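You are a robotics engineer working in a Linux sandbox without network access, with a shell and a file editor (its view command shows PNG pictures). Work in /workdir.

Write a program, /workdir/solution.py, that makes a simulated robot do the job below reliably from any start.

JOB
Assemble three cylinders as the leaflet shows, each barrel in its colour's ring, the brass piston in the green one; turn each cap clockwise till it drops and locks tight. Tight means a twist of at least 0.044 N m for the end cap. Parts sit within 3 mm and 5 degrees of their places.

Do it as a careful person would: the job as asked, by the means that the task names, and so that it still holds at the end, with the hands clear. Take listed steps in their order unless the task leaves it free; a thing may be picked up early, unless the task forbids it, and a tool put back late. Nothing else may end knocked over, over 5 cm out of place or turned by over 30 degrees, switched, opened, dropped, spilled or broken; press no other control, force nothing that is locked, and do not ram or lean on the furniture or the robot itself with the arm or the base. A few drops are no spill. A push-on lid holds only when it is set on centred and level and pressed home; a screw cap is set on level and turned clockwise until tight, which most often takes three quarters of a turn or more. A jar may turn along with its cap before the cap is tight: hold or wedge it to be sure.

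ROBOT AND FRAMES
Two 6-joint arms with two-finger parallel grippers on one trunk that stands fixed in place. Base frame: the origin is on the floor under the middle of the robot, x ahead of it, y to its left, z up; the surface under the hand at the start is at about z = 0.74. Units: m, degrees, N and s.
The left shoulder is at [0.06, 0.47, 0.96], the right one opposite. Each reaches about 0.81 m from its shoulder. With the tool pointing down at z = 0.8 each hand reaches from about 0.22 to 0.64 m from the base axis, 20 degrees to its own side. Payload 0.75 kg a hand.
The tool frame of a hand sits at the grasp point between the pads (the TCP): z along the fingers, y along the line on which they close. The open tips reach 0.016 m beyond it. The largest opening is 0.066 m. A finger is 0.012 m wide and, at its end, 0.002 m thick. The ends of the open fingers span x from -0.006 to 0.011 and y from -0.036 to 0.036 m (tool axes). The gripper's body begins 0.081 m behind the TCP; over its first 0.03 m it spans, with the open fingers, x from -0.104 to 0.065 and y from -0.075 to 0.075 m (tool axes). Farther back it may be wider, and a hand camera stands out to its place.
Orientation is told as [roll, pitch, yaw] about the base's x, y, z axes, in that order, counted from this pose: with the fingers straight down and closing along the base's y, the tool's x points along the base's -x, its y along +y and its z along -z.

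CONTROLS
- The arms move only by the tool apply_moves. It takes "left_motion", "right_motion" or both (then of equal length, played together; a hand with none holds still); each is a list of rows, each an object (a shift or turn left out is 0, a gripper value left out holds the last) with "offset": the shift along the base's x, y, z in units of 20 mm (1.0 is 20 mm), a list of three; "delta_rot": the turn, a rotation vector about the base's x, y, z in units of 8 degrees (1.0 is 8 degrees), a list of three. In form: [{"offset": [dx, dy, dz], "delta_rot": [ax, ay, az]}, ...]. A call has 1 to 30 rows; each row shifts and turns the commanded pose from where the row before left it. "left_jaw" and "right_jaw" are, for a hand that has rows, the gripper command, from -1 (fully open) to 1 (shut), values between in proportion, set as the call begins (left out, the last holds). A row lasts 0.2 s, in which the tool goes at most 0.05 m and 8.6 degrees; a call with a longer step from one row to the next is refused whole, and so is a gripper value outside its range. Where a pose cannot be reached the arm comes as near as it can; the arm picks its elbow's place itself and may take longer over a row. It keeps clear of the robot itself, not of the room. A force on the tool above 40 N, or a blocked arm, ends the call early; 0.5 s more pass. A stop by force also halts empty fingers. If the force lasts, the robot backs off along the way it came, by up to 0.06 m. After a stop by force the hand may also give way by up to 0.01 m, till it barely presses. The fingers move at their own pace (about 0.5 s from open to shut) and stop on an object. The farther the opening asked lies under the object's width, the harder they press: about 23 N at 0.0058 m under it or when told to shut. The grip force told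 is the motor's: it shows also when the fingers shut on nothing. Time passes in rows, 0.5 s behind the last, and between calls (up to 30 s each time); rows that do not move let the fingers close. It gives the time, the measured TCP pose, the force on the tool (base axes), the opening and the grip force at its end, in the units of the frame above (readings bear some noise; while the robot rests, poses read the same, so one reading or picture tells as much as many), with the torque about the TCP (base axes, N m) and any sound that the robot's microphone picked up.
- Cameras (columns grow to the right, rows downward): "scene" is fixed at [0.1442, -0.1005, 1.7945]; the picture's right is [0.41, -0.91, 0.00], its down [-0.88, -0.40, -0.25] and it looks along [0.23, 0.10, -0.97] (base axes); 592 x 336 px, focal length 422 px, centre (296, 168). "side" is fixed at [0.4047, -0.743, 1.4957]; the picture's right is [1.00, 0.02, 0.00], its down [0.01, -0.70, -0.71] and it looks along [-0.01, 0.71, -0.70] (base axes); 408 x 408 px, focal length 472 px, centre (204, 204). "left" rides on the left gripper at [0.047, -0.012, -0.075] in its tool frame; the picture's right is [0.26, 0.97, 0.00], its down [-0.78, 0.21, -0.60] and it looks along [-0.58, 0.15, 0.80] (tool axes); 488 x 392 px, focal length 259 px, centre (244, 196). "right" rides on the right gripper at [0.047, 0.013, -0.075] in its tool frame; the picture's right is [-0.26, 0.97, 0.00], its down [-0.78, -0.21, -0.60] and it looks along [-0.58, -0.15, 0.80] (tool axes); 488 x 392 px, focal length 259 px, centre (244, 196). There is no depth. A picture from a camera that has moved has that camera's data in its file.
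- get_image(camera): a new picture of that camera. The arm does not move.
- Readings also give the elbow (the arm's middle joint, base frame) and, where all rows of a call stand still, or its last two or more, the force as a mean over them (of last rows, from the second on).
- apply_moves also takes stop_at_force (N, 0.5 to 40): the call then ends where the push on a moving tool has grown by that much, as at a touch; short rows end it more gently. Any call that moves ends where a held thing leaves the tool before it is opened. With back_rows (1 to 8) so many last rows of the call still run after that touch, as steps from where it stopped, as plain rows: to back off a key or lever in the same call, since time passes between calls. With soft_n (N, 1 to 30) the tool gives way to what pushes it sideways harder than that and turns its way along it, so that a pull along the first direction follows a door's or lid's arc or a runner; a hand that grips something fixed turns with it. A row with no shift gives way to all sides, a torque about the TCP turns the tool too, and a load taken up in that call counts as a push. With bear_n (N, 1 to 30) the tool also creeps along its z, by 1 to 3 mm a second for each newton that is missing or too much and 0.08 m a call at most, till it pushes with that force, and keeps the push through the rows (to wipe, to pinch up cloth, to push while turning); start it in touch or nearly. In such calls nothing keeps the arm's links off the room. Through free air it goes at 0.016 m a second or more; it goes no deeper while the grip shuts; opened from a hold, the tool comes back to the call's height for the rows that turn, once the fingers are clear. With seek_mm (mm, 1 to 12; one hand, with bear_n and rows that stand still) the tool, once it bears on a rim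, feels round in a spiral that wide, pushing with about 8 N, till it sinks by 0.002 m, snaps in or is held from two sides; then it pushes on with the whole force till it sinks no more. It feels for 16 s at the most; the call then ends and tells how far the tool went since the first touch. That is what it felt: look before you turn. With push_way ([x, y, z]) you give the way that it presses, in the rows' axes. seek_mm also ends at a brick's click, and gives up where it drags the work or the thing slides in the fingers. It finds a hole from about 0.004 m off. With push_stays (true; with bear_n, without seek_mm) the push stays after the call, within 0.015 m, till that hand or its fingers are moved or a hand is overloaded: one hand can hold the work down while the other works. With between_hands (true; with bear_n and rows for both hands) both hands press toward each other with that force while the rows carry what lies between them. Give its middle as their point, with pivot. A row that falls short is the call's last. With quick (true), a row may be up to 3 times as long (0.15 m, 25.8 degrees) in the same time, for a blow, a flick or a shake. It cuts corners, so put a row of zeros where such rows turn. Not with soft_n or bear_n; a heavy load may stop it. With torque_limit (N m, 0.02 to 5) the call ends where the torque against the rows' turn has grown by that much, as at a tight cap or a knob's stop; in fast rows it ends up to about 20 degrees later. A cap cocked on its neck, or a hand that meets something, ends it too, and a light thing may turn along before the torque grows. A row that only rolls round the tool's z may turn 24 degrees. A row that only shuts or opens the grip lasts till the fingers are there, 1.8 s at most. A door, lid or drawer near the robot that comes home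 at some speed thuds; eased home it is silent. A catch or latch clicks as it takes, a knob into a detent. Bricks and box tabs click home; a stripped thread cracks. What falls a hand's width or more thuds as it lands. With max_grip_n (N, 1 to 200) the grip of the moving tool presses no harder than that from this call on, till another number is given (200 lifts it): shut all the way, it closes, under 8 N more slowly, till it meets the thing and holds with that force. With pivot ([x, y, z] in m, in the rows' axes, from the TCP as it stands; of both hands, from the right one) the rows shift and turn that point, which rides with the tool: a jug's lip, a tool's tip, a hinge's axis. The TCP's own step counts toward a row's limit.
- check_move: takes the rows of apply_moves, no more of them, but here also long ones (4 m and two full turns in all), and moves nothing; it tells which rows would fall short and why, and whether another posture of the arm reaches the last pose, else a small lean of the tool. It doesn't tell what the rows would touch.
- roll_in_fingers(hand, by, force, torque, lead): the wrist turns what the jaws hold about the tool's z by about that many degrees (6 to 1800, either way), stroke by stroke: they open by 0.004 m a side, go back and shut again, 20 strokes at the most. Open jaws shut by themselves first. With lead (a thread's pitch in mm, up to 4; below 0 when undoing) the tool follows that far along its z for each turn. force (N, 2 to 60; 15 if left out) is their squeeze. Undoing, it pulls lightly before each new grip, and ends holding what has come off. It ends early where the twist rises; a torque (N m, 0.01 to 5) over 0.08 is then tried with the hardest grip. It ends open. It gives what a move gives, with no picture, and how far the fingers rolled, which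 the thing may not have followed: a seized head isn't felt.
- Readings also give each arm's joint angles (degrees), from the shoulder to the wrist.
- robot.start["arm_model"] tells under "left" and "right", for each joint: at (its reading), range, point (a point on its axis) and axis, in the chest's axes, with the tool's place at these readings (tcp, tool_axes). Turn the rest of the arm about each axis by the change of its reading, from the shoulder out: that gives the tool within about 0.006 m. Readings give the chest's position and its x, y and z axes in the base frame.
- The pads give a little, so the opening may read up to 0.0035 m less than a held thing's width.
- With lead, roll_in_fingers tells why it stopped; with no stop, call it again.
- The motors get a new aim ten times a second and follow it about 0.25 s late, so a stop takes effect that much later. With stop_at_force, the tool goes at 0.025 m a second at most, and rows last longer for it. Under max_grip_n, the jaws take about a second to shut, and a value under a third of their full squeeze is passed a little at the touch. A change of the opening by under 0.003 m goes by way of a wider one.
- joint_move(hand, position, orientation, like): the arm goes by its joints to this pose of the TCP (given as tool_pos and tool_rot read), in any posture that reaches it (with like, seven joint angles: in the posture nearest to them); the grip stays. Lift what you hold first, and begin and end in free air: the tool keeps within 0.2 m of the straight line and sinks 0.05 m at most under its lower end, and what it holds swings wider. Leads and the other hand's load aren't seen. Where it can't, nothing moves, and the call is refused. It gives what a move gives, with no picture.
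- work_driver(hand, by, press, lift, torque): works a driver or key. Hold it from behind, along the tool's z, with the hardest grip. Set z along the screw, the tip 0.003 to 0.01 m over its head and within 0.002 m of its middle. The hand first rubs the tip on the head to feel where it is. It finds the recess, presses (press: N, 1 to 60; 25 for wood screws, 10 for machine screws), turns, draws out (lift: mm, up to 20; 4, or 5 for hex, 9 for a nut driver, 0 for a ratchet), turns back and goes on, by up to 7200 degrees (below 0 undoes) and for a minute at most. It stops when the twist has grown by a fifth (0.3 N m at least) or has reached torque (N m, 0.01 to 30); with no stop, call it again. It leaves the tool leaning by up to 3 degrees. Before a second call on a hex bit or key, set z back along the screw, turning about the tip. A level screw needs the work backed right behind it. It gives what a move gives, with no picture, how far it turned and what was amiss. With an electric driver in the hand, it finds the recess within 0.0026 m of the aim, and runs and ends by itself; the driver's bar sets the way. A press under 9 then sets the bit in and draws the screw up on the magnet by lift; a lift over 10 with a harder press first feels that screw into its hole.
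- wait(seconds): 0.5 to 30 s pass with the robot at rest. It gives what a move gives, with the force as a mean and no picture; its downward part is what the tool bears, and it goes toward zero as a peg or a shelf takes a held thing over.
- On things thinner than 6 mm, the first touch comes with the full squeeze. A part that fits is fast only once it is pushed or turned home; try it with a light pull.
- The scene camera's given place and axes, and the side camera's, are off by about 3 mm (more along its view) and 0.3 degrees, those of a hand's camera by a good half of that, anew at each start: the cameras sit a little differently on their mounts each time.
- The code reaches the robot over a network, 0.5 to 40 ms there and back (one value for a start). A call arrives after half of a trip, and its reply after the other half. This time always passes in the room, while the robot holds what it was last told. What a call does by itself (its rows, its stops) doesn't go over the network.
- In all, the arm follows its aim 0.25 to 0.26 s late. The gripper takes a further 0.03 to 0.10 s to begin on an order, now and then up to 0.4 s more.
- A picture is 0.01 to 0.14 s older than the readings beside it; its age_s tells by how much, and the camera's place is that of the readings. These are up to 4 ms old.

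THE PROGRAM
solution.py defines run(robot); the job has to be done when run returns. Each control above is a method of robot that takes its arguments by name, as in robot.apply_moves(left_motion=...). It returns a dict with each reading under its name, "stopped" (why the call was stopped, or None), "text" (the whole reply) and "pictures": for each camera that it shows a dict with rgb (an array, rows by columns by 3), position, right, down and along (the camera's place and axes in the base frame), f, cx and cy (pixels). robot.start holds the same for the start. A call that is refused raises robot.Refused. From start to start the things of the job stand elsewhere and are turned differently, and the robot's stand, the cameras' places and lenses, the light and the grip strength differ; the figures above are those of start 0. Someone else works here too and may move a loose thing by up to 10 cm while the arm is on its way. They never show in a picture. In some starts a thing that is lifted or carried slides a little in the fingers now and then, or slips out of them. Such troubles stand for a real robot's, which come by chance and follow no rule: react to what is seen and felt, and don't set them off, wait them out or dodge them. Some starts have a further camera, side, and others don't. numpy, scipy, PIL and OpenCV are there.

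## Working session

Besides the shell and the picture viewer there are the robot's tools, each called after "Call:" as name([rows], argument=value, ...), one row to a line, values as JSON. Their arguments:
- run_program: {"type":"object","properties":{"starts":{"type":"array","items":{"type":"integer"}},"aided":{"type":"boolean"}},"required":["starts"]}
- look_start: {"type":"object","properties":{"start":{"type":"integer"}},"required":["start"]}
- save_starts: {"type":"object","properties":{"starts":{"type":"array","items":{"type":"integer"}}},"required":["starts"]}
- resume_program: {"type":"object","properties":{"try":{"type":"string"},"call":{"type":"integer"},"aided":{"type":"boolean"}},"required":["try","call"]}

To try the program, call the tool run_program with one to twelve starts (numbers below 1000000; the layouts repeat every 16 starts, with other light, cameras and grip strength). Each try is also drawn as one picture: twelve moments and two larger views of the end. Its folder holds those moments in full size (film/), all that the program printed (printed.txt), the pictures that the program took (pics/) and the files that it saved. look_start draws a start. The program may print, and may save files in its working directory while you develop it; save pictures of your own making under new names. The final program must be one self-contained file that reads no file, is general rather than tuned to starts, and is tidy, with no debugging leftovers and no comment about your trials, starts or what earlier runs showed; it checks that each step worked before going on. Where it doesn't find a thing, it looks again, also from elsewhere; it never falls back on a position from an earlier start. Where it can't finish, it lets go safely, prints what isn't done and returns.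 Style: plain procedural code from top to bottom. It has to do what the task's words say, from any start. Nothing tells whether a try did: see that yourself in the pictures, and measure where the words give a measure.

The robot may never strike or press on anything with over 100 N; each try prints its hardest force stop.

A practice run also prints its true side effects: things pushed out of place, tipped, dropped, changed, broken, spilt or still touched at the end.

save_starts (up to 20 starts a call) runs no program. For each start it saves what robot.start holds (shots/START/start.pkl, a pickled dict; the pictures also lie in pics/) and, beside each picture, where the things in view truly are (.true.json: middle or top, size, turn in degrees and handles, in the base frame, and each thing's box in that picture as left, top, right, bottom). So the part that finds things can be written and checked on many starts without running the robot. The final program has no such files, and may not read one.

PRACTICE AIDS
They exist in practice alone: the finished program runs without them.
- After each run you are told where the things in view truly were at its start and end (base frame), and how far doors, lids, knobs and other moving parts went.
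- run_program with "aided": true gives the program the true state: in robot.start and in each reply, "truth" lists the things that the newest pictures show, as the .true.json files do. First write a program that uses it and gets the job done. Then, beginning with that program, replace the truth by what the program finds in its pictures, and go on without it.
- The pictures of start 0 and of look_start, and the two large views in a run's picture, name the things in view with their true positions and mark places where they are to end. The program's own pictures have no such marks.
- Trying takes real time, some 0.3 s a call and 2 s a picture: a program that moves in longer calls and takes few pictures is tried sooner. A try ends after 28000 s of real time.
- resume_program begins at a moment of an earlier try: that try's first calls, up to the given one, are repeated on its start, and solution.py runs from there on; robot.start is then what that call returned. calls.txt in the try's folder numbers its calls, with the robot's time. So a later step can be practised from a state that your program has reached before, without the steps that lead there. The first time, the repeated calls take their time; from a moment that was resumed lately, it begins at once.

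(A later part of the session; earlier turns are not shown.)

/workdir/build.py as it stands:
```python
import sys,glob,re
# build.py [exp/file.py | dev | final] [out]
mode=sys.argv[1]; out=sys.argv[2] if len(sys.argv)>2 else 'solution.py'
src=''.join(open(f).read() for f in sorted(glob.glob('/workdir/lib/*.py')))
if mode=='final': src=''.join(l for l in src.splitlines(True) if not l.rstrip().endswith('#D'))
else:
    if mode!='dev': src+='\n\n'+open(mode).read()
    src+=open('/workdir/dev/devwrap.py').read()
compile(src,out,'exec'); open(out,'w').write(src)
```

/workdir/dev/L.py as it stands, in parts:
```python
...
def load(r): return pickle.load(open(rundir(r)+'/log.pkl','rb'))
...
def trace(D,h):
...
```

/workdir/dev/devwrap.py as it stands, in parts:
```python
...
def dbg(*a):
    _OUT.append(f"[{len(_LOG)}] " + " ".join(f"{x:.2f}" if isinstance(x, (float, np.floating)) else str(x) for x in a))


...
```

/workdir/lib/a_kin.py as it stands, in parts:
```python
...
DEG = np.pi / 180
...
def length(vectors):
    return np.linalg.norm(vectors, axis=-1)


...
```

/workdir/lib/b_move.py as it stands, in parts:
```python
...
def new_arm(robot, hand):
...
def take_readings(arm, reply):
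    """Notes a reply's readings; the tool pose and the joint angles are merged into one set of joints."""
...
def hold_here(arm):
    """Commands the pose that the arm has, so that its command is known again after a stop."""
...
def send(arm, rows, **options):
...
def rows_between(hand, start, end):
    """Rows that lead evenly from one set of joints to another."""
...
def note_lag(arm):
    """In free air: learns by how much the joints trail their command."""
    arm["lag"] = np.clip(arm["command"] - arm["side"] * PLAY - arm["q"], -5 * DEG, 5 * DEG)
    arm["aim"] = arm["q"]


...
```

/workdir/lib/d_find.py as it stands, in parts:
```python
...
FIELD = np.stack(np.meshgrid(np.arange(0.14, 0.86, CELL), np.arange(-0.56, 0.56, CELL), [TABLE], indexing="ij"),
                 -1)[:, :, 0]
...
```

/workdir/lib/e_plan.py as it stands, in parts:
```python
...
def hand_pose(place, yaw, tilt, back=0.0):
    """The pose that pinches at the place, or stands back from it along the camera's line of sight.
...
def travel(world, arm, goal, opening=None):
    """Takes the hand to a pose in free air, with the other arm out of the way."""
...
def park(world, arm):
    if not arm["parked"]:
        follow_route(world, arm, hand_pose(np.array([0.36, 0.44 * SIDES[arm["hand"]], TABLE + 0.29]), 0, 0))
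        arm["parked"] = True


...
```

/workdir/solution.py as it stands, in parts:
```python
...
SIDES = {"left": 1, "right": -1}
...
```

Call:
run_program(starts=[0,5], aided=true)

```text
start 0: the program ran to its end; ended at 1368 s after 840 calls; force stops 5, the hardest at 51 N; side effects: w spring yellow is still touched; picture: runs/021_start0/film.png
truly, at the start (base frame, m): wide-bore barrel middle [0.414, 0.263, 0.752], turned 66.0 degrees; large piston middle [0.331, -0.089, 0.751], turned -131.0 degrees; coil spring middle [0.522, -0.215, 0.748], turned 28.0 degrees; narrow-bore barrel middle [0.373, 0.155, 0.752], turned 6.0 degrees; small piston middle [0.389, -0.115, 0.751], turned -68.0 degrees; coil spring middle [0.65, -0.359, 0.748], turned 99.0 degrees; wide-bore barrel middle [0.388, 0.06, 0.752], turned 67.0 degrees; large piston middle [0.544, -0.128, 0.751], turned 85.0 degrees; coil spring middle [0.563, -0.186, 0.748], turned -47.0 degrees; end cap middle [0.398, -0.223, 0.764], turned -102.0 degrees; end cap middle [0.386, -0.28, 0.764], turned -67.0 degrees; end cap middle [0.374, -0.337, 0.764], turned -32.0 degrees; red tape gun middle [0.459, 0.419, 0.769], turned 10.0 degrees; cap stand middle [0.386, -0.28, 0.752], turned -102.0 degrees
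truly, at the end (base frame, m): wide-bore barrel middle [0.471, 0.0, 0.766], turned 148.0 degrees; large piston middle [0.449, -0.032, 0.761], turned -63.0 degrees; coil spring middle [0.366, -0.428, 1.024], turned 99.0 degrees; narrow-bore barrel middle [0.47, -0.081, 0.766], turned 156.0 degrees; small piston middle [0.47, -0.081, 0.767], turned -18.0 degrees; coil spring middle [0.384, -0.127, 0.748], turned -152.0 degrees; wide-bore barrel middle [0.47, -0.16, 0.766], turned 48.0 degrees; large piston middle [0.47, -0.159, 0.767], turned 100.0 degrees; coil spring middle [0.544, -0.169, 0.748], turned -121.0 degrees; end cap middle [0.396, -0.224, 0.764], turned -101.0 degrees; end cap middle [0.385, -0.281, 0.764], turned -67.0 degrees; end cap middle [0.373, -0.337, 0.764], turned -32.0 degrees; red tape gun middle [0.46, 0.433, 0.769], turned 10.0 degrees; cap stand middle [0.385, -0.281, 0.752], turned -101.0 degrees; black lead middle [0.378, -0.575, 0.743]; small parts tray middle [0.52, -0.325, 0.744], turned -90.0 degrees
truly, parts that move: brown carton right wall turns from 90 (shut) to 0 (open) degrees: 2 at the start, 2 to 2 on the way, 2 at the end; brown carton back bottom flap turns from 90 (shut) to 0 (open) degrees: 0 at the start, 0 to 0 on the way, 0 at the end; brown carton back wall turns from 90 (shut) to 0 (open) degrees: 178 at the start, 178 to 178 on the way, 178 at the end; brown carton right bottom flap turns from 90 (shut) to 0 (open) degrees: -0 at the start, -0 to -0 on the way, -0 at the end
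Stopped: stopped in row 3 (right hand): the force on the tool passed its limit at 40 N (the readings are from after the stop); the commanded pose is now the measured one
Not done: the spring for the yellow ring
Not done: the spring for the green ring
Not done: the spring for the white ring
Not done: the cap for the yellow ring
Not done: the cap for the green ring
Not done: the cap for the white ring
calls 840 real 657 cpu 110

start 5: the program ran to its end; ended at 1064 s after 806 calls; force stops 2, the hardest at 47 N; side effects: none; picture: runs/021_start5/film.png
truly, at the start (base frame, m): wide-bore barrel middle [0.343, 0.224, 0.752], turned -179.0 degrees; large piston middle [0.312, 0.042, 0.751], turned -76.0 degrees; coil spring middle [0.258, 0.035, 0.748], turned -170.0 degrees; narrow-bore barrel middle [0.268, -0.063, 0.752], turned 143.0 degrees; small piston middle [0.349, -0.025, 0.751], turned 125.0 degrees; coil spring middle [0.247, -0.256, 0.748], turned 125.0 degrees; wide-bore barrel middle [0.288, 0.156, 0.752], turned 125.0 degrees; large piston middle [0.467, 0.199, 0.751], turned -134.0 degrees; coil spring middle [0.296, -0.28, 0.748], turned -106.0 degrees; end cap middle [0.377, -0.173, 0.764], turned -101.0 degrees; end cap middle [0.366, -0.23, 0.764], turned -66.0 degrees; end cap middle [0.355, -0.287, 0.764], turned -31.0 degrees; cap stand middle [0.366, -0.23, 0.752], turned -101.0 degrees; small parts tray middle [0.47, -0.225, 0.744], turned -90.0 degrees
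truly, at the end (base frame, m): wide-bore barrel middle [0.42, 0.1, 0.766], turned -125.0 degrees; large piston middle [0.449, -0.069, 0.764], turned -82.0 degrees; coil spring middle [0.42, 0.102, 0.769], turned -87.0 degrees; narrow-bore barrel middle [0.518, -0.053, 0.76], turned 118.0 degrees; small piston middle [0.475, -0.064, 0.746], turned 13.0 degrees; coil spring middle [0.517, 0.106, 0.748], turned 145.0 degrees; wide-bore barrel middle [0.487, -0.133, 0.756], turned 50.0 degrees; large piston middle [0.42, 0.101, 0.767], turned -122.0 degrees; coil spring middle [0.296, -0.28, 0.748], turned -106.0 degrees; end cap middle [0.377, -0.173, 0.764], turned -101.0 degrees; end cap middle [0.366, -0.23, 0.764], turned -66.0 degrees; end cap middle [0.355, -0.287, 0.764], turned -31.0 degrees; black lead middle [0.328, -0.475, 0.743]; red tape gun middle [0.409, 0.519, 0.769], turned 10.0 degrees; black plug middle [0.455, -0.499, 0.746], turned -90.0 degrees; black plug middle [0.455, -0.451, 0.746], turned -90.0 degrees
truly, parts that move: brown carton right wall turns from 90 (shut) to 0 (open) degrees: 2 at the start, 2 to 2 on the way, 2 at the end; brown carton back wall turns from 90 (shut) to 0 (open) degrees: 178 at the start, 178 to 178 on the way, 178 at the end; brown carton back bottom flap turns from 90 (shut) to 0 (open) degrees: 0 at the start, 0 to 0 on the way, 0 at the end
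Stopped: stopped in row 2 (right hand): the force on the tool passed its limit at 40 N (the readings are from after the stop); the commanded pose is now the measured one
Not done: the spring for the white ring
Not done: the cap for the yellow ring
Not done: the cap for the green ring
Not done: the cap for the white ring
calls 806 real 516 cpu 46
```

```bash
cd /workdir; grep -v '    jig' runs/021_start0/dbg.txt | sed 's/  */ /g' | cut -c1-170 | head -150
```

```text
[5] scene jig 0.83 [466.78 -77.01 753.99] 0.34
[40] PARTS brass piston 382,258 0.44 | brass piston 480,-20 0.49 | brass piston 385,-112 0.90 | cap 371,-337 0.95 | cap 383,-278 0.96 | cap 394,-222 0.95 | green barrel 3
[40] STEP yellow barrel yellow
[40] plan yellow barrel [413.02 264.65 740.14] left tilt -20.00 yaw 340.00 cost 0.00 True
[42] examine yellow barrel 0.03 [14.75 4.63 -0.01] lean 0.52 T<barrel 452,351,752 y58 t0>
[42] TROUBLE the yellow barrel is not where it was
[44] STEP yellow barrel yellow
[44] plan yellow barrel [447.15 356.99 739.8 ] left tilt -20.00 yaw 350.00 cost 0.00 True
[46] examine yellow barrel 0.99 [ 0.21 -0.73 1.06] lean 1.23 T<barrel 452,351,752 y58 t0>
[48] examine yellow barrel 0.96 [-0.71 0.55 -0.07] lean 1.35 T<barrel 452,351,752 y58 t0>
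[62] at grip [-0.14 0.63 -0.93 0.43 0.41 0.03]
[63] closed 38.50
[65] held 0.96 [ 0.81 0.59 -0.36 -0.03 0.22 -0.01] lean 1.17 T<barrel 451,351,783 y58 t0>
[68] held 0.87 [-0.38 -0.14 -0.32 0.14 -1.22 0.06] lean 1.10 T<barrel 472,2,799 y159 t1>
[68] axis 0.96 [-0.19 0.4 0.79]
[70] held 0.83 [-0.47 0.01 0.01 0.12 -1.14 0.05] lean 1.15 T<barrel 471,0,784 y159 t2>
[70] axis 0.98 [ 0. 0.09 -0.41]
[72] above [ 0.3 -0.27 4.53]
[74] lower [ 5.33 1.28 -0.79]
[74] down [-0.88 0.26 -1.59] T<barrel 470,1,772 y159 t3>
[75] pushed [-1. 0.6 -2.22]
[76] level [-0.75 0.83 -4.23]
[80] lower [3.57 2.25 1.66 1.39 1.41]
[81] held 0.90 [-0.49 0.02 -0.04 0.06 -1.16 0.03] lean 0.76 T<barrel 470,1,767 y159 t2>
[81] in [-0.6 1.04 -6.55]
[83] STOPPED stopped in row 7 (left hand): the held thing left the tool; the commanded pose is now the measured one
[84] TROUBLE stopped in row 7 (left hand): the held thing left the tool; the commanded pose is now the measured one
[86] STEP yellow barrel yellow
[109] TROUBLE no yellow barrel is to be seen
[111] STEP yellow barrel yellow
[135] TROUBLE no yellow barrel is to be seen
[137] STEP yellow barrel yellow
[161] TROUBLE no yellow barrel is to be seen
[163] STEP yellow barrel yellow
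[187] TROUBLE no yellow barrel is to be seen
[189] STEP yellow barrel yellow
[213] TROUBLE no yellow barrel is to be seen
[215] STEP yellow barrel yellow
[235] plan yellow barrel [462.51 -1.36 754.18] right tilt -27.00 yaw 170.00 cost 2.78 True
[238] examine yellow barrel 0.83 [3.3 3.44 0.46] lean 1.63 T<barrel 470,0,766 y159 t0>
[238] plan yellow barrel [465.8 2.08 754.64] left tilt -20.00 yaw 160.00 cost 0.04 True
[242] examine yellow barrel 0.94 [-0.17 2.57 -1.07] lean 1.57 T<barrel 470,0,766 y159 t0>
[244] examine yellow barrel 0.77 [0.13 0.09 0.63] lean 1.69 T<barrel 470,0,766 y159 t0>
[254] at grip [-0.04 -0.01 -0.61 0.44 -0.01 0.15]
[255] closed 39.10
[257] held 0.80 [ 0.33 1.14 -1.91 0.06 1.25 0.02] lean 1.74 T<barrel 468,3,793 y158 t1>
[260] held 0.84 [ 0.23 -0.14 -0.43 -0.12 -0.25 -0.04] lean 0.17 T<barrel 472,0,801 y159 t2>
[260] axis 0.88 [-0.86 0.33 -0.18]
[262] held 0.78 [-0.13 -0.02 -0.01 0.07 -0.24 0.03] lean 0.16 T<barrel 470,-1,783 y159 t2>
[262] axis 0.90 [ 0.45 0.34 -0.08]
[269] above [-0.11 -0.42 3.31]
[271] lower [4.11 3.61 3.81]
[271] down [-0.12 0.08 3.01] T<barrel 470,0,777 y159 t2>
[272] pushed [ 1.25 -0.38 2.96]
[273] level [ 2.07 -0.27 2.88]
[275] lower [10.68 11.1 10.71]
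[276] held 0.79 [0.1 0.06 0.3 0.13 0.71 0.04] lean 1.68 T<barrel 472,-3,776 y159 t2>
[276] in [ 3.49 -0.4 2.66]
[278] held 0.82 [ 0.18 -0.09 -0.06 0.19 0.41 0.06] lean 0.80 T<barrel 470,-1,799 y159 t1>
[278] axis 0.89 [-0.26 -0.44 0.15]
[280] held 0.80 [ 0.08 -0.1 -0.06 0.1 0.02 0.03] lean 0.48 T<barrel 471,-3,792 y159 t1>
[280] axis 0.88 [ 0.14 0.38 -0.11]
[283] above [0.92 0.59 4.84]
[288] lower [5.64 4.14 3.25 0.82 0.72 0.63]
[288] down [ 0.95 1.54 -0.17] T<barrel 471,0,773 y159 t1>
[289] pushed [ 0.05 0.33 -4.12]
[290] level [-0.15 0.3 -6.8 ]
[292] lower [1. 0.9 0.9]
[293] held 0.79 [-0.48 0.06 0.25 0.06 -0.77 0.02] lean 0.52 T<barrel 470,0,767 y159 t1>
[293] in [-0.39 0.16 -7.29]
[297] SEATED yellow barrel yellow 0.92 [-0.04 0.63 -0.04] T<barrel 470,0,766 y159 t0>
[297] STEP green barrel green
[297] plan green barrel [371.64 156.13 740.37] left tilt -34.00 yaw 350.00 cost 0.53 True
[300] examine green barrel 0.96 [-1.76 0.87 -3.5 ] lean 0.37 T<barrel 373,155,752 y6 t0>
[302] examine green barrel 0.95 [-0.56 0.91 -0.33] lean 0.50 T<barrel 373,155,752 y6 t0>
[305] at grip [ 0.46 -0.59 -0.88 0.01 0. 0.07]
[306] closed 38.60
[308] held 0.91 [ 0.67 0.41 -0.44 -0.08 -1.52 -0.06] lean 1.50 T<barrel 370,157,778 y5 t1>
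[312] held 0.80 [-0.31 -0.02 0.24 0.17 -0.54 0.12] lean 0.62 T<barrel 469,-82,796 y157 t1>
[312] axis 0.85 [0.28 2.27 0.23]
[314] held 0.78 [-0.22 0.03 0.06 0.04 -0.64 0.03] lean 0.35 T<barrel 471,-81,786 y156 t1>
[314] axis 0.79 [ 0.07 -0.21 0.04]
[316] above [0.06 0.11 4.03]
[319] lower [ 4.83 1.46 1.26 -0.64]
[319] down [-0.8 -0.91 -1.44] T<barrel 469,-80,772 y156 t1>
[320] pushed [-0.63 -0.85 -2.62]
[321] level [-0.63 -0.77 -3.43]
[325] lower [4.37 1.98 0.97 0.87 0.88]
[326] held 0.79 [-0.23 0.14 0.33 -0.15 -0.13 -0.11] lean 0.36 T<barrel 469,-80,767 y157 t1>
[326] in [-0.39 -0.79 -7.32]
[330] SEATED green barrel green 0.82 [-0.64 0.12 -0.05] T<barrel 469,-80,766 y157 t0>
[330] STEP white barrel white
[330] plan white barrel [382.74 62.24 740.47] right tilt -20.00 yaw 220.00 cost 0.29 True
[335] examine white barrel 0.92 [0.81 0.59 0.68] lean 0.55 T<barrel 388,60,752 y67 t0>
[337] examine white barrel 0.84 [-0.01 -0.07 -0.01] lean 0.38 T<barrel 388,60,752 y67 t0>
[341] at grip [ 0.06 -0.38 -1.25 0.11 0.2 0.1 ]
[342] closed 39.10
[344] held 0.77 [ 0.37 -0.35 0.08 0.19 -0.98 0.07] lean 1.74 T<barrel 386,56,774 y67 t1>
[347] held 0.75 [-0.46 -0.08 0.23 0.03 -0.71 0.01] lean 0.89 T<barrel 468,-160,797 y48 t1>
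[347] axis 0.85 [ 0.11 0.58 -0.35]
[349] held 0.79 [ 0.54 -0.06 0.56 -0.06 2.16 -0.02] lean 1.65 T<barrel 470,-161,784 y48 t1>
[349] axis 0.80 [-0.17 0.01 -0.06]
[351] above [ 0.31 -0.18 3.65]
[354] lower [4.45 3.83 1.73 0.01]
[354] down [ 0.54 -0.14 -0.79] T<barrel 471,-160,774 y48 t0>
[355] pushed [ 1.15 -0.31 -0.85]
[356] level [ 1.18 -0.32 -0.93]
[358] lower [6.87 6.77 6.69]
[359] held 0.75 [-0.05 0. -0.2 0.13 -0.5 0.05] lean 0.07 T<barrel 471,-160,773 y48 t0>
[359] in [ 1.19 -0.21 -0.94]
[361] held 0.64 [-0.49 0.05 -0.5 0.06 -1.69 0.02] lean 2.24 T<barrel 468,-162,795 y48 t1>
[361] axis 0.85 [ 0.18 -0.06 -0.12]
[363] held 0.76 [-0.15 -0.02 -0.02 -0.04 -0.58 -0.02] lean 0.14 T<barrel 473,-159,788 y48 t2>
[363] axis 0.83 [-0.01 0.05 0.05]
[369] above [0.89 0.42 3.29]
[371] lower [4.09 4.83 4.87]
[371] down [3.64 0.38 4.07] T<barrel 473,-157,778 y48 t4>
[372] pushed [0.75 0.43 0.68]
[373] level [0.66 0.49 0.47]
[375] lower [8.27 8.04 8.04]
[376] held 0.80 [ 0.22 -0.08 0.33 0. 1.13 0. ] lean 1.98 T<barrel 471,-159,774 y47 t3>
[376] in [1.6 0.56 0.03]
[378] held 0.73 [ 0.13 0. -0.03 0.08 0.13 0.03] lean 0.47 T<barrel 470,-160,797 y47 t1>
[378] axis 0.84 [ 0.09 -0.2 -0.08]
[380] held 0.78 [ 0.28 0.04 0.08 -0.01 0.66 -0. ] lean 1.37 T<barrel 473,-160,790 y48 t2>
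[380] axis 0.83 [-0.19 -0.03 0.22]
[389] above [ 1.03 -1.88 3.62]
[393] lower [4.42 3.3 1.23 1.24 1.39]
[393] down [ 0.99 -2.21 0.59] T<barrel 472,-161,774 y47 t1>
[394] pushed [ 1.41 -2.14 0.72]
[395] level [ 1.14 -2.14 0.69]
[397] lower [8.49 8.49 8.4 ]
[398] held 0.76 [-0.04 -0.08 0.35 -0.06 0.7 -0.02] lean 0.67 T<barrel 473,-161,774 y47 t1>
[398] in [ 1.42 -2.26 0.25]
[400] held 0.72 [-0.27 0.12 -0.63 0.1 -1.4 0.04] lean 2.23 T<barrel 467,-163,795 y47 t1>
[400] axis 0.81 [ 0.1 0.13 -0.03]
[402] held 0.79 [ 0.61 -0.05 0.48 -0.13 1.82 -0.04] lean 2.53 T<barrel 472,-158,788 y48 t2>
[402] axis 0.85 [ 0.08 -0.1 0.16]
[411] above [0.04 0.37 4.05]
[414] lower [4.85 3.2 2.39 0.18]
[414] down [-0.32 0.05 -0.62] T<barrel 470,-160,773 y48 t1>
[415] pushed [-0.3 -0.57 -0.62]
[416] level [-0.22 -0.5 -0.71]
[421] lower [7.09 7. 4.14 2.13 0.93 0.25]
[422] held 0.71 [-0.74 -0.01 -0.23 0.11 -2.01 0.04] lean 1.82 T<barrel 471,-160,767 y47 t0>
[422] in [-0.83 -0.02 -7.57]
[426] SEATED white barrel white 0.89 [ 0.25 -0.12 -0.04] T<barrel 470,-160,766 y47 t0>
[426] STEP red piston yellow
[426] plan red piston [326.88 -88.21 740.03] right tilt -20.00 yaw 50.00 cost 0.01 True
[428] examine red piston 0.83 [-0.1 0.55 -1.1 ] lean 0.27 T<piston 331,-89,751 y-131 t0>
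```

```bash
cd /workdir; cat > dev/d.sh <<'E'
#!/bin/bash
# d.sh run from to [grep -v pattern]
awk -v a=$2 -v b=$3 '{n=substr($1,2,length($1)-2)+0; if(n>=a&&n<=b)print}' /workdir/runs/$1/dbg.txt | grep -Ev "${4:-    jig}" | sed -E 's/  */ /g; s/([0-9]\.[0-9])[0-9]([] ])/\1\2/g; s/\[ /[/g' | cut -c1-${W:-150}
E
chmod +x dev/d.sh; dev/d.sh 021_start0 428 900 '    jig|axis|examine|at grip' | head -120
```

```text
[440] closed 6.40
[442] held 1.0 [-0.0 -0.6 0.3 -0.0 0.2 -0.0] lean 0.7 T<piston 330,-91,777 y-131 t1>
[445] held 0.8 [-0.0 0.1 -0.0 0.1 -0.0 0.0] lean 0.1 T<piston 470,1,813 y20 t1>
[447] held 0.7 [0.2 0.1 -0.2 -0.0 0.8 -0. ] lean 1.5 T<piston 472,1,801 y20 t0>
[452] above [1.6 0.1 4.5]
[455] lower [5.3 4.7 4.7 4.7]
[455] down [1.2 -1.0 3.9] T<piston 470,-1,792 y19 t9>
[456] pushed [-1.2 -0.1 -0.8]
[457] slide [-1.5 -0.5 -0.9]
[458] slide [-1.9 -0.7 -1.0]
[459] slide [-4.5 -0.2 -2.5 ]
[460] level [-4.5 -1.4 0.5]
[463] lower [11.5 10.9 10.8 10.5]
[464] held 0.7 [-0.1 0.0 -0.0 -0.1 -0.4 -0.0] lean 1.4 T<piston 471,-1,788 y19 t2>
[464] in [-1.6 -1.2 -0.4 ]
[466] held 0.7 [0.3 0.1 -0.3 -0.1 0.4 -0.0] lean 0.5 T<piston 472,0,813 y19 t1>
[468] held 0.9 [-0.1 -0.1 -0.1 0.2 -0.7 0.0] lean 0.5 T<piston 470,1,804 y20 t1>
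[473] above [1.4 0.3 3.0]
[475] lower [3.8 4.1 4.1]
[475] down [2.1 0.4 3.3] T<piston 470,-1,790 y19 t10>
[476] pushed [0.9 1.8 1.8]
[477] slide [0.3 1.3 1.5]
[478] slide [-4.3 0.7 -2.4]
[479] level [-4.8 1.1 -2.2]
[489] lower [8.7 6.6 6.8 5.7 4.8 3.2 2.8 2.0 0.8 0.5 -0.1]
[490] held 0.5 [1.3 -0.0 -0.1 0.2 2.6 0.0] lean 2.0 T<piston 469,-1,777 y19 t1>
[490] in [-0.2 0.0 -10.5]
[494] SEATED red piston yellow 0.9 [-0.6 -0.0 -0.0] T<piston 469,-1,767 y19 t0>
[494] STEP brass piston green
[494] plan brass piston [385.7 -112.6 740.0] right tilt -20.0 yaw 30.0 cost 0.0 True
[501] closed 7.00
[503] held 0.8 [0.1 -0.5 0.7 -0.0 0.0 -0.0] lean 0.5 T<piston 388,-116,778 y-69 t1>
[506] held 0.6 [-0.6 -0.0 0.3 -0.0 -1.7 -0.0] lean 1.5 T<piston 473,-77,817 y-159 t1>
[508] held 0.6 [-0.1 -0.0 0.7 -0.1 0.5 -0.0] lean 0.5 T<piston 470,-79,802 y-159 t3>
[517] above [2.5 -0.0 6.3]
[519] lower [7.1 7.1 7.2]
[519] down [3.6 -0.3 6.4] T<piston 471,-79,796 y-159 t10>
[520] pushed [1.3 -0.3 4.3]
[521] slide [0.9 -0.5 3.3]
[522] slide [-1.9 0.8 3.0]
[523] slide [-1.9 0.8 3.0]
[524] slide [-3.3 0.1 2.3]
[525] level [-4.9 1.3 1.9]
[532] lower [12.9 11.5 11.0 10.7 9.9 8.2 8.2 8.1]
[533] held 0.7 [-0.3 -0.1 0.7 -0.1 0.1 -0.0] lean 0.9 T<piston 469,-79,788 y-159 t3>
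[533] in [-0.2 1.0 -3.7 ]
[535] held 0.6 [-0.0 0.0 0.5 -0.0 0.5 -0.0] lean 1.0 T<piston 468,-79,813 y-160 t3>
[537] held 0.7 [-0.3 -0.0 0.4 -0.1 -0.2 -0.0] lean 0.2 T<piston 471,-80,808 y-160 t2>
[540] above [2.0 0.2 4.3]
[542] lower [5.1 5.2 5.4]
[542] down [3.1 -0.0 4.6] T<piston 469,-79,796 y-160 t10>
[543] pushed [2.0 -0.8 3.4]
[544] slide [0.3 -1.0 2.5]
[545] slide [-2.0 -0.1 0.8]
[546] slide [-2.2 -0.1 0.7]
[547] slide [-5.5 -0.0 -1.7]
[548] level [-6.3 -0.3 -0.9]
[553] lower [10.0 8.0 7.7 6.8 6.7 6.7]
[554] held 0.6 [0. -0.0 0.5 -0.1 0.7 -0.0] lean 0.8 T<piston 469,-81,788 y-159 t3>
[554] in [-2.4 -0.0 -4.8]
[556] held 0.5 [-0.2 -0.0 0.0 -0.0 -0.5 -0.0] lean 0.1 T<piston 470,-78,816 y-159 t2>
[558] held 0.6 [-0.0 -0.0 0.0 -0.0 -0.1 -0.0] lean 0.4 T<piston 471,-78,808 y-160 t2>
[560] above [1.3 -0.7 2.7]
[562] lower [3.5 3.8 3.7]
[562] down [1.1 -0.7 2.9] T<piston 469,-81,796 y-160 t9>
[563] pushed [-0.9 -0.8 0.7]
[564] slide [-1.1 -1.1 0.0]
[565] slide [-4.4 0.2 -0.2]
[566] slide [-4.3 0.1 -0.2]
[567] slide [-3.9 -0.0 -0.3]
[568] level [-4.0 -1.5 3.0]
[577] lower [14.0 11.9 9.4 9.1 9. 7.8 7. 6.1 6.0 6.0]
[578] held 0.8 [0.9 -0.1 -0.1 0.0 2.2 0.0] lean 2.3 T<piston 471,-79,788 y-160 t2>
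[578] in [0.8 -0.0 -4.4]
[580] held 0.8 [0.0 -0.0 0.1 0.0 0.0 0.0] lean 0.6 T<piston 472,-79,819 y-160 t1>
[582] held 0.7 [0.0 -0. -0.3 0.1 -0.3 0.0] lean 0.3 T<piston 472,-78,809 y-160 t1>
[585] above [0.9 -0.1 5.8]
[587] lower [6.6 7.0 7.0]
[587] down [4.1 -1.1 6.2] T<piston 472,-79,798 y-161 t9>
[588] pushed [3.1 -0.6 6.3]
[589] slide [2.3 -1.2 5.2]
[590] slide [-0.7 -0.1 4.6]
[591] slide [-0.7 -0.1 4.6]
[592] slide [-2.3 -0.9 4.0]
[593] level [-3.1 -1.2 6.1]
[603] lower [17.1 15.2 14.6 11.5 10.0 9.6 9.4 8.7 7.3 7.1 7.0]
[604] held 0.8 [-0.3 0.0 0.1 0.1 -0.9 0.0] lean 1.3 T<piston 473,-77,788 y-160 t1>
[604] in [2.6 -0.8 -4.1]
[605] TROUBLE the brass piston does not go in
[605] set down [344. -140. 740.]
[607] held 0.7 [0.3 -0.0 -0.2 0.1 1.0 0.0] lean 1.0 T<piston 349,-139,794 y-121 t0>
[613] lower [7.6 5.6 4.4 2.2 1.1 -0.1]
[615] STEP brass piston green
[615] plan brass piston [344. -140. 740.] right tilt -20.0 yaw 50.0 cost 0.0 True
[623] closed 6.60
[625] held 0.9 [0.0 -0.9 0.0 -0.1 0.2 -0.0] lean 0.6 T<piston 347,-145,775 y-120 t1>
[628] held 0.8 [0.5 -0.0 0.2 0.0 1.7 0.0] lean 1.8 T<piston 470,-80,816 y-29 t1>
[630] held 0.7 [-0.1 -0.0 0.4 -0.0 0.1 -0.0] lean 0.5 T<piston 469,-79,804 y-29 t2>
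[634] above [0.9 -0.0 4.5 ]
[637] lower [5.3 4.2 4.2 4.0]
[637] down [2.4 0.2 3.2] T<piston 468,-81,795 y-29 t12>
[638] pushed [1.1 0.9 1.5]
[639] slide [-0.9 0.1 0.3]
[640] slide [-1.1 0.1 0.1]
[641] slide [-2.3 0.2 -1.1]
[642] slide [-5.1 0.7 -2.1]
[643] level [-4.5 0.3 -0.9]
[649] lower [10.0 8.6 7.6 7.5 6.8 6.8 6.7]
[650] held 0.7 [-0.6 -0.0 -0.0 -0.0 -1.4 -0.0] lean 1.6 T<piston 468,-81,788 y-30 t2>
[650] in [-1.1 0.7 -4.4]
[652] held 0.8 [0.6 -0.0 -0.1 0.0 1.2 0.0] lean 1.5 T<piston 472,-82,815 y-30 t1>
[654] held 0.7 [-0.0 -0.0 0.2 0.0 0.1 0.0] lean 0.4 T<piston 469,-79,805 y-29 t1>
[662] above [1.6 0.7 5.0]
[665] lower [5.8 4.0 2. -1.7]
[665] down [1.3 0.8 -2.5] T<piston 468,-82,789 y-29 t10>
[666] pushed [2.7 1.5 -2.9]
[667] level [0.0 1.2 -9.4]
[668] lower [1.5 -0.1]
[669] held 0.8 [-0.7 -0.0 0.0 0.1 -1.8 0.0] lean 1.9 T<piston 470,-80,781 y-29 t1>
[669] in [0.0 1.8 -11.4]
```

```bash
cd /workdir/dev; cat > tr.py <<'E'
from L import *
r,h,a,b=sys.argv[1],sys.argv[2],int(sys.argv[3]),int(sys.argv[4])
T=trace(load(r),h)
f=lambda v:' '.join('%5.2f'%x for x in v)
for p,t in zip(T,T[1:]):
    if a<=t['i']<=b: print(t['i'],'%2d'%len(t['path']),'dc',f((t['c']-p['c'])[:5]/DEG),'| dq',f((t['q']-p['q'])[:5]/DEG),'| e',f((t['c']-t['q'])[:5]/DEG),'| Fz %.1f'%t['r'][h+'_force'][2])
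E
python3 tr.py 021_start0 right 360 372; echo; python3 tr.py 021_start0 right 505 532
```

```text
360  8 dc  0.41 -4.89 -0.22  1.11  3.53 | dq  0.01 -2.96 -0.05  1.18  3.55 | e  0.12 -1.89 -0.11  0.20 -0.94 | Fz -2.9
362  5 dc  0.32  2.03  2.26 -3.37 -4.88 | dq  0.21  0.66  1.45 -3.06 -4.50 | e  0.22 -0.51  0.69 -0.12 -1.31 | Fz 1.9
364  6 dc  0.27  0.94  0.68 -1.22 -1.53 | dq  0.21  0.97  0.43 -0.92 -1.42 | e  0.28 -0.54  0.95 -0.42 -1.43 | Fz 1.1
365  2 dc  0.00  0.00  0.00  0.37  0.47 | dq -0.01  0.05  0.56 -0.20 -0.46 | e  0.29 -0.59  0.39  0.14 -0.50 | Fz -0.3
366  2 dc  0.00  0.00  0.00 -0.32 -0.53 | dq  0.04  0.06 -0.01 -0.12 -0.12 | e  0.25 -0.64  0.39 -0.05 -0.90 | Fz 1.6
367  2 dc  0.00  0.00  0.00 -0.18 -0.20 | dq  0.19  0.01  0.03 -0.58 -0.41 | e  0.07 -0.65  0.36  0.35 -0.69 | Fz 0.6
368  2 dc -0.00  0.00 -0.00 -0.44  0.40 | dq -0.01 -0.01  0.05  0.21  0.62 | e  0.08 -0.64  0.31 -0.30 -0.91 | Fz 0.2
369  2 dc  0.00 -1.11  0.00 -0.52 -0.50 | dq  0.00  0.01 -0.04 -1.01 -0.50 | e  0.07 -1.77  0.35  0.19 -0.91 | Fz -2.2
370  3 dc  0.00  1.18  0.00 -0.12 -0.19 | dq -0.02  0.02  0.00 -0.34 -0.62 | e  0.09 -0.61  0.35  0.42 -0.48 | Fz 0.4
371  3 dc  0.00  0.22 -0.00 -0.12 -0.19 | dq -0.00  0.00  0.05 -0.16 -0.21 | e  0.09 -0.39  0.30  0.46 -0.47 | Fz 1.1
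372  6 dc  0.00  0.23  0.14  0.04  0.14 | dq  0.01  0.28  0.04  0.29  0.41 | e  0.08 -0.44  0.40  0.21 -0.75 | Fz 1.2

505  3 dc -0.26 -0.38  0.47  0.81 -0.30 | dq -0.33 -0.02  0.06  0.98 -0.31 | e -0.17 -1.61  1.84  0.67 -1.47 | Fz 0.9
507  6 dc -0.56  1.40  1.94  1.97 -2.03 | dq -0.49  0.89  1.70  1.85 -1.83 | e -0.23 -1.11  2.08  0.79 -1.67 | Fz 0.9
509  5 dc -0.44 -7.51 15.30  5.31 -16.05 | dq -0.54 -6.17 15.65  5.20 -16.18 | e -0.14 -2.45  1.73  0.91 -1.54 | Fz -1.0
510  2 dc  0.00 -0.37  0.00  0.45 -0.18 | dq -0.05 -0.41  0.45  0.60 -0.69 | e -0.09 -2.41  1.28  0.76 -1.03 | Fz -2.5
511  2 dc  0.00  1.08 -1.21 -0.03  0.96 | dq -0.01 -0.04 -0.76 -0.12  1.25 | e -0.08 -1.29  0.83  0.85 -1.33 | Fz -0.4
512  2 dc -0.00  0.00 -0.00  0.08 -0.47 | dq -0.02  0.02 -0.03 -0.01 -0.38 | e -0.06 -1.31  0.85  0.94 -1.42 | Fz -0.1
513  2 dc  0.00  0.00  0.00  0.12  0.35 | dq  0.02 -0.02  0.02  0.52 -0.13 | e -0.07 -1.28  0.83  0.54 -0.95 | Fz 0.2
514  2 dc  0.00  0.15  0.00 -0.46  0.08 | dq  0.00  0.00 -0.02 -0.38  0.04 | e -0.07 -1.14  0.85  0.47 -0.90 | Fz 0.6
515  2 dc -0.00 -0.00  0.00 -0.03  0.18 | dq -0.01 -0.01  0.01 -0.00  0.01 | e -0.07 -1.13  0.84  0.44 -0.73 | Fz -0.5
516  2 dc  0.00  0.00  0.00 -0.01  0.17 | dq  0.02  0.01  0.01 -0.44  0.45 | e -0.09 -1.14  0.83  0.86 -1.01 | Fz 0.0
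517  2 dc  0.00  0.00 -0.00  0.49 -0.47 | dq -0.02  0.02 -0.04  0.60 -0.50 | e -0.06 -1.17  0.87  0.75 -0.97 | Fz -0.6
518  3 dc -0.00  0.19  0.00  0.05 -0.14 | dq  0.00 -0.02  0.06  0.05 -0.15 | e -0.07 -0.96  0.82  0.74 -0.96 | Fz 0.8
519  3 dc -0.00  0.18 -0.00  0.05 -0.14 | dq -0.00 -0.03  0.06  0.08 -0.27 | e -0.07 -0.75  0.76  0.72 -0.83 | Fz 0.7
520  6 dc  0.00  0.24  0.14 -0.15  0.02 | dq -0.01  0.17  0.00 -0.24  0.41 | e -0.05 -0.67  0.89  0.80 -1.22 | Fz 0.5
521  3 dc -0.02 -0.01 -0.00 -0.26  0.44 | dq -0.02  0.03  0.15  0.01 -0.17 | e -0.05 -0.71  0.74  0.53 -0.62 | Fz 1.7
522  3 dc -0.02 -0.01 -0.00 -0.06  0.20 | dq  0.01 -0.00  0.02  0.00  0.77 | e -0.08 -0.72  0.72  0.47 -1.20 | Fz 0.9
523  3 dc -0.02 -0.01 -0.00 -0.06  0.19 | dq -0.00  0.00 -0.00  0.01  0.00 | e -0.09 -0.74  0.72  0.40 -1.01 | Fz 0.0
524  3 dc -0.02 -0.01 -0.00 -0.06  0.19 | dq  0.00 -0.00  0.02 -0.40  0.20 | e -0.10 -0.74  0.70  0.75 -1.02 | Fz 0.4
525 13 dc  0.99  7.27 -15.53 -5.78 15.82 | dq  0.60  7.37 -15.50 -5.40 16.00 | e  0.29 -0.84  0.67  0.37 -1.20 | Fz -0.2
526  3 dc  0.00  0.17 -0.00  0.10 -0.38 | dq -0.03  0.49 -0.67 -0.01  0.21 | e  0.32 -1.16  1.35  0.48 -1.79 | Fz 0.7
527  3 dc  0.00  0.17 -0.00  0.10 -0.14 | dq -0.01  0.15 -0.18  0.03 -0.43 | e  0.33 -1.13  1.53  0.56 -1.50 | Fz 0.8
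528  3 dc  0.00  0.17 -0.00  0.05 -0.14 | dq  0.02  0.01  0.03  0.01 -0.26 | e  0.31 -0.96  1.50  0.59 -1.37 | Fz 0.4
529  3 dc  0.00  0.17 -0.00  0.02 -0.14 | dq  0.01  0.07  0.02 -0.02  0.03 | e  0.30 -0.86  1.48  0.63 -1.54 | Fz 0.2
530  3 dc  0.00  0.17 -0.00  0.02 -0.14 | dq  0.03  0.19 -0.02  0.08 -0.24 | e  0.27 -0.87  1.49  0.57 -1.44 | Fz 2.1
531  3 dc  0.00  0.17 -0.00  0.02 -0.14 | dq  0.02  0.00 -0.01  0.01 -0.03 | e  0.25 -0.70  1.50  0.58 -1.55 | Fz 2.6
532  3 dc  0.00  0.17 -0.00  0.02 -0.14 | dq -0.02  0.02  0.01  0.11 -0.07 | e  0.27 -0.55  1.49  0.49 -1.62 | Fz 4.1
```

```bash
cd /workdir/dev; cat > t15.py <<'E'
from L import *
for r in ['021_start0','021_start5','017_start0']:
  for h in SIDES:
    T=trace(load(r),h)
    A=[(t['c']-p['c'],t['q']-p['q'],p['c']-o['c']) for o,p,t in zip(T,T[1:],T[2:])]
    A=np.array(A)/DEG
    if len(A)<20: continue
    z=(abs(A[:,0]).max(1)<1e-3); s=(abs(A[:,0]).max(1)<.6)&~z&(abs(A[:,2]).max(1)<.6)
    print(r,h,'still',z.sum(),A[z,1].std(0),'small',s.sum(),(A[s,1]-A[s,0]).std(0))
    print('   corr',np.corrcoef((A[s,1]-A[s,0]).T)[3:].round(1).tolist())
E
python3 t15.py; head -c 1500 ../runs/003_start0/solution.py; ls ../runs/00[2-6]*; python3 - <<'E'
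import pickle
D=pickle.load(open('/workdir/runs/021_start0/log.pkl','rb'))
print(D['log'][367][2]['text'][:1500]); print(D['log'][367][1])
E
```

```text
021_start0 left still 10 [0.05 0.16 0.07 0.13 0.21 0.14] small 37 [0.09 0.15 0.09 0.18 0.22 0.17]
   corr [[-0.2, -0.0, -0.1, 1.0, -0.1, -0.4], [-0.1, 0.5, -0.1, -0.1, 1.0, 0.1], [0.2, 0.1, 0.2, -0.4, 0.1, 1.0]]
021_start0 right still 22 [0.1  0.07 0.09 0.19 0.27 0.21] small 179 [0.04 0.12 0.09 0.21 0.24 0.19]
   corr [[-0.3, 0.0, -0.0, 1.0, 0.1, -0.7], [-0.0, 0.1, -0.3, 0.1, 1.0, -0.0], [0.3, 0.0, 0.0, -0.7, -0.0, 1.0]]
021_start5 left still 10 [0.04 0.1  0.15 0.11 0.36 0.18] small 105 [0.03 0.14 0.09 0.22 0.21 0.21]
   corr [[-0.3, -0.1, -0.1, 1.0, 0.2, -0.8], [-0.1, -0.1, -0.1, 0.2, 1.0, -0.0], [0.2, 0.0, 0.0, -0.8, -0.0, 1.0]]
021_start5 right still 10 [0.05 0.11 0.08 0.37 0.19 0.19] small 240 [0.04 0.12 0.12 0.61 0.29 0.48]
   corr [[0.2, -0.0, 0.1, 1.0, -0.1, -0.9], [-0.2, 0.4, 0.0, -0.1, 1.0, 0.2], [-0.2, 0.1, -0.1, -0.9, 0.2, 1.0]]
017_start0 right still 13 [0.04 0.08 0.12 0.23 0.17 0.29] small 22 [0.03 0.05 0.07 0.13 0.2  0.19]
   corr [[0.2, 0.3, -0.2, 1.0, 0.4, -0.6], [0.2, 0.1, -0.4, 0.4, 1.0, -0.3], [-0.2, -0.0, 0.3, -0.6, -0.3, 1.0]]
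import numpy as np, cv2, pickle, time
from scipy.spatial.transform import Rotation as Rot
D0=np.diag([-1.,1,-1])
SH={'left':np.array([0.06,0.47,0.96]),'right':np.array([0.06,-0.47,0.96])}
L1,L2,L3,BEND=0.30585,0.300,0.1997,np.radians(11.227)
def rx(a): c,s=np.cos(a),np.sin(a); return np.array([[1,0,0],[0,c,-s],[0,s,c]])
def ry(a): c,s=np.cos(a),np.sin(a); return np.array([[c,0,s],[0,1,0],[-s,0,c]])
def rz(a): c,s=np.cos(a),np.sin(a); return np.array([[c,-s,0],[s,c,0],[0,0,1]])
def fk(h,q):
    A=rz(q[0]); F=A@ry(q[1]+q[2]); R=F@rz(q[3])@ry(q[4])@rz(q[5])
    return SH[h]+L1*(A@ry(q[1]+BEND))[:,2]+L2*F[:,2]+L3*R[:,2],R
def ik(h,p,R):
    w=p-L3*R[:,2]-SH[h]; d=np.linalg.norm(w)
    c=(d*d-L1*L1-L2*L2)/(2*L1*L2)
    if abs(c)>1: return None
    e=np.arccos(c); q0=np.arctan2(w[1],w[0])
    q1=np.arctan2(np.hypot(w[0],w[1]),w[2])-np.arctan2(L2*np.sin(e),L1+L2*c)-BEND
    q2=e+BEND
    W=(rz(q0)@ry(q1+q2)).T@R
    return np.array([q0,q1,q2,np.arctan2(W[1,2],W[0,2]),np.arccos(np.clip(W[2,2],-1,1)),np.arctan2(W[2,1],-W[2,0])])
def rpy2R(r): return Rot.from_euler('xyz',r,degrees=True).as_matrix()@D0
def pose(r,h): return np.array(r[h+'_tool_pos']), rpy2R(r[h+'_tool_rot'])
def ori(yaw,tilt): return rz(np.radians(yaw))@ry(np.radians(180-tilt))
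def azim(h,p): return np.degrees(np.arctan2(p[1]-SH[h][1],p[0]-SH[h][0]))
def rows_to(p0,R0,p1,R1,step=0.04,ang=8):
    rv=Rot.from_matrix(R1@R0.T).as_rotvec(degrees=True)
    n=int(max(1,np.ceil(np.linalg.norm(p1-p0)/step),np.ceil(np.linalg.norm../runs/002_start0:
calls.txt
film
film.png
pics
printed.txt
solution.py

../runs/003_start0:
calls.txt
film
film.png
log.pkl
pics
printed.txt
solution.py

../runs/004_start0:
calls.txt
film
film.png
log.pkl
pics
printed.txt
solution.py

../runs/004_start3:
calls.txt
film
film.png
log.pkl
pics
printed.txt
solution.py

../runs/004_start5:
calls.txt
film
film.png
log.pkl
pics
printed.txt
solution.py

../runs/004_start9:
calls.txt
film
film.png
log.pkl
pics
printed.txt
solution.py

../runs/005_start0:
calls.txt
film
film.png
pics
printed.txt
solution.py

../runs/006_start0:
calls.txt
film
film.png
pics
printed.txt
solution.py
time_s: 689.6
left_tool_pos: [0.3723, 0.4355, 1.0411]
left_tool_rot: [1.7, -1.9, -3.2]
left_force: [0.9, -0.3, -0.6]
left_torque: [-0.02, 0.02, 0.0]
left_grip_width: 0.0659
left_grip_force: 0.1
left_joint angles: [7.4, -9.5, 0.0, 104.3, -1.8, 83.5, 4.3]
left_elbow: [0.068, 0.47, 1.2656]
right_tool_pos: [0.4618, -0.1622, 0.789]
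right_tool_rot: [2.0, 21.4, -156.1]
right_force: [-1.9, -1.8, 0.2]
right_torque: [0.0, 0.04, -0.01]
right_grip_width: 0.0391
right_grip_force: 23.1
right_joint angles: [40.6, 33.7, 0.0, 98.6, -16.8, 28.7, -149.6]
right_elbow: [0.2247, -0.3289, 1.1767]
right joints allow a turn about the tool's z of: [320.0, -20.0]
chest position: [0.0001, -0.0001, 0.9601]
chest axes: [[1.0, 0.0, 0.0], [0.0, 1.0, 0.0], [0.0, 0.0, 1.0]]
{'right_motion': [{'offset': [-0.00909353144583347, -0.07689975173634928, -0.014763004345602626], 'delta_rot': [-0.041230978418269615, 0.013952031244543504, -0.04727848910659907]}, {}]}
```

```bash
cd /workdir; grep -l "seek_mm" runs/*/solution.py; grep -l "bear_n" runs/*/solution.py; grep -l "wait(" runs/*/solution.py; cd dev; python3 - <<'E'
from L import *
for r in sorted(glob.glob('../runs/00[3-9]*')+glob.glob('../runs/01[0-6]*')):
    try: D=load(r); L=D['log']
    except Exception as e: continue
    for i,(n,k,x) in enumerate(L):
        if 'seek_mm' in k and not isinstance(x,str): print(r[-10:],i,{a:b for a,b in k.items() if 'motion' not in a},x['text'][:260].split('time_s')[0])
E
```

```text
runs/005_start0/solution.py
runs/006_start0/solution.pyTraceback (most recent call last):
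  File "<stdin>", line 5, in <module>
ValueError: too many values to unpack (expected 3)
```

```bash
cd /workdir; cat > exp/x.py <<'E'
def run(robot):
    world = {"robot": robot, "arms": [new_arm(robot, hand) for hand in SIDES], "jig": None, "leaflet": None,
             "mat": np.zeros(FIELD.shape[:2], bool), "stand": [], "loose": [], "fitted": []}
    for a in world['arms']:
        hold_here(a); note_lag(a); park(world,a)
    a=world['arms'][1]; f=lambda v:' '.join('%5.2f'%x for x in v)
    travel(world,a,hand_pose(np.array([.42,-.12,.86]),220*DEG,-15*DEG)); q0=a['q'].copy(); c0=a['command'].copy()
    def rec(tag,fn,n):
        Q=[]
        for i in range(n): fn(i); Q.append((a['q']-q0-(a['command']-c0))/DEG)
        Q=np.array(Q); dbg(tag,a['reply']['time_s'])
        for j in range(5): dbg('  ',j,f(Q[:,j]))
    def raw(dq,rest=0,n=1):
        rows=[]
        for i in range(n):
            c=a['command']+np.array(dq)*DEG/n; rows+=rows_between('right',a['command'],c); a['command']=c
        send(a,rows+[{}]*rest)
    rec('wait',lambda i:take_readings(a,robot.wait(seconds=.5)),10)
    rec('still',lambda i:send(a,[{}]),10)
    rec('step wrist .1',lambda i:raw([0,0,0,.1,.1,0]),16)
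    rec('back wrist .1',lambda i:raw([0,0,0,-.1,-.1,0]),16)
    rec('back wrist .3 slow',lambda i:raw([0,0,0,-.3,-.3,0],3,4),12)
    rec('wait',lambda i:take_readings(a,robot.wait(seconds=.5)),6)
    rec('big .1',lambda i:raw([.05,.1,.1,0,0,0]),16)
    rec('big -.1',lambda i:raw([-.05,-.1,-.1,0,0,0]),24)
    rec('wait',lambda i:take_readings(a,robot.wait(seconds=2)),6)
E
python3 build.py exp/x.py
```

```text
(no output)
```

Call:
run_program(starts=[0], aided=true)

```text
start 0: the program ran to its end; ended at 131 s after 122 calls; force stops 0; side effects: none; picture: runs/022_start0/film.png
truly, at the start (base frame, m): wide-bore barrel middle [0.414, 0.263, 0.752], turned 66.0 degrees; large piston middle [0.331, -0.089, 0.751], turned -131.0 degrees; coil spring middle [0.522, -0.215, 0.748], turned 28.0 degrees; narrow-bore barrel middle [0.373, 0.155, 0.752], turned 6.0 degrees; small piston middle [0.389, -0.115, 0.751], turned -68.0 degrees; coil spring middle [0.65, -0.359, 0.748], turned 99.0 degrees; wide-bore barrel middle [0.388, 0.06, 0.752], turned 67.0 degrees; large piston middle [0.544, -0.128, 0.751], turned 85.0 degrees; coil spring middle [0.563, -0.186, 0.748], turned -47.0 degrees; end cap middle [0.398, -0.223, 0.764], turned -102.0 degrees; end cap middle [0.386, -0.28, 0.764], turned -67.0 degrees; end cap middle [0.374, -0.337, 0.764], turned -32.0 degrees; red tape gun middle [0.459, 0.419, 0.769], turned 10.0 degrees; cap stand middle [0.386, -0.28, 0.752], turned -102.0 degrees
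truly, at the end (base frame, m): wide-bore barrel middle [0.414, 0.263, 0.752], turned 66.0 degrees; large piston middle [0.331, -0.089, 0.751], turned -131.0 degrees; coil spring middle [0.522, -0.215, 0.748], turned 28.0 degrees; narrow-bore barrel middle [0.373, 0.155, 0.752], turned 6.0 degrees; small piston middle [0.389, -0.115, 0.751], turned -68.0 degrees; coil spring middle [0.65, -0.359, 0.748], turned 99.0 degrees; wide-bore barrel middle [0.388, 0.06, 0.752], turned 67.0 degrees; large piston middle [0.544, -0.128, 0.751], turned 85.0 degrees; coil spring middle [0.563, -0.186, 0.748], turned -47.0 degrees; end cap middle [0.398, -0.223, 0.764], turned -102.0 degrees; end cap middle [0.386, -0.28, 0.764], turned -67.0 degrees; end cap middle [0.374, -0.337, 0.764], turned -32.0 degrees; cap stand middle [0.386, -0.28, 0.752], turned -102.0 degrees; small parts tray middle [0.52, -0.325, 0.744], turned -90.0 degrees; red tape gun middle [0.459, 0.419, 0.769], turned 10.0 degrees; leaflet middle [0.735, -0.088, 0.873], turned -92.0 degrees
truly, parts that move: brown carton right wall turns from 90 (shut) to 0 (open) degrees: 2 at the start, 2 to 2 on the way, 2 at the end; brown carton back bottom flap turns from 90 (shut) to 0 (open) degrees: 0 at the start, 0 to 0 on the way, 0 at the end; brown carton back wall turns from 90 (shut) to 0 (open) degrees: 178 at the start, 178 to 178 on the way, 178 at the end
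calls 122 real 41 cpu 1
```

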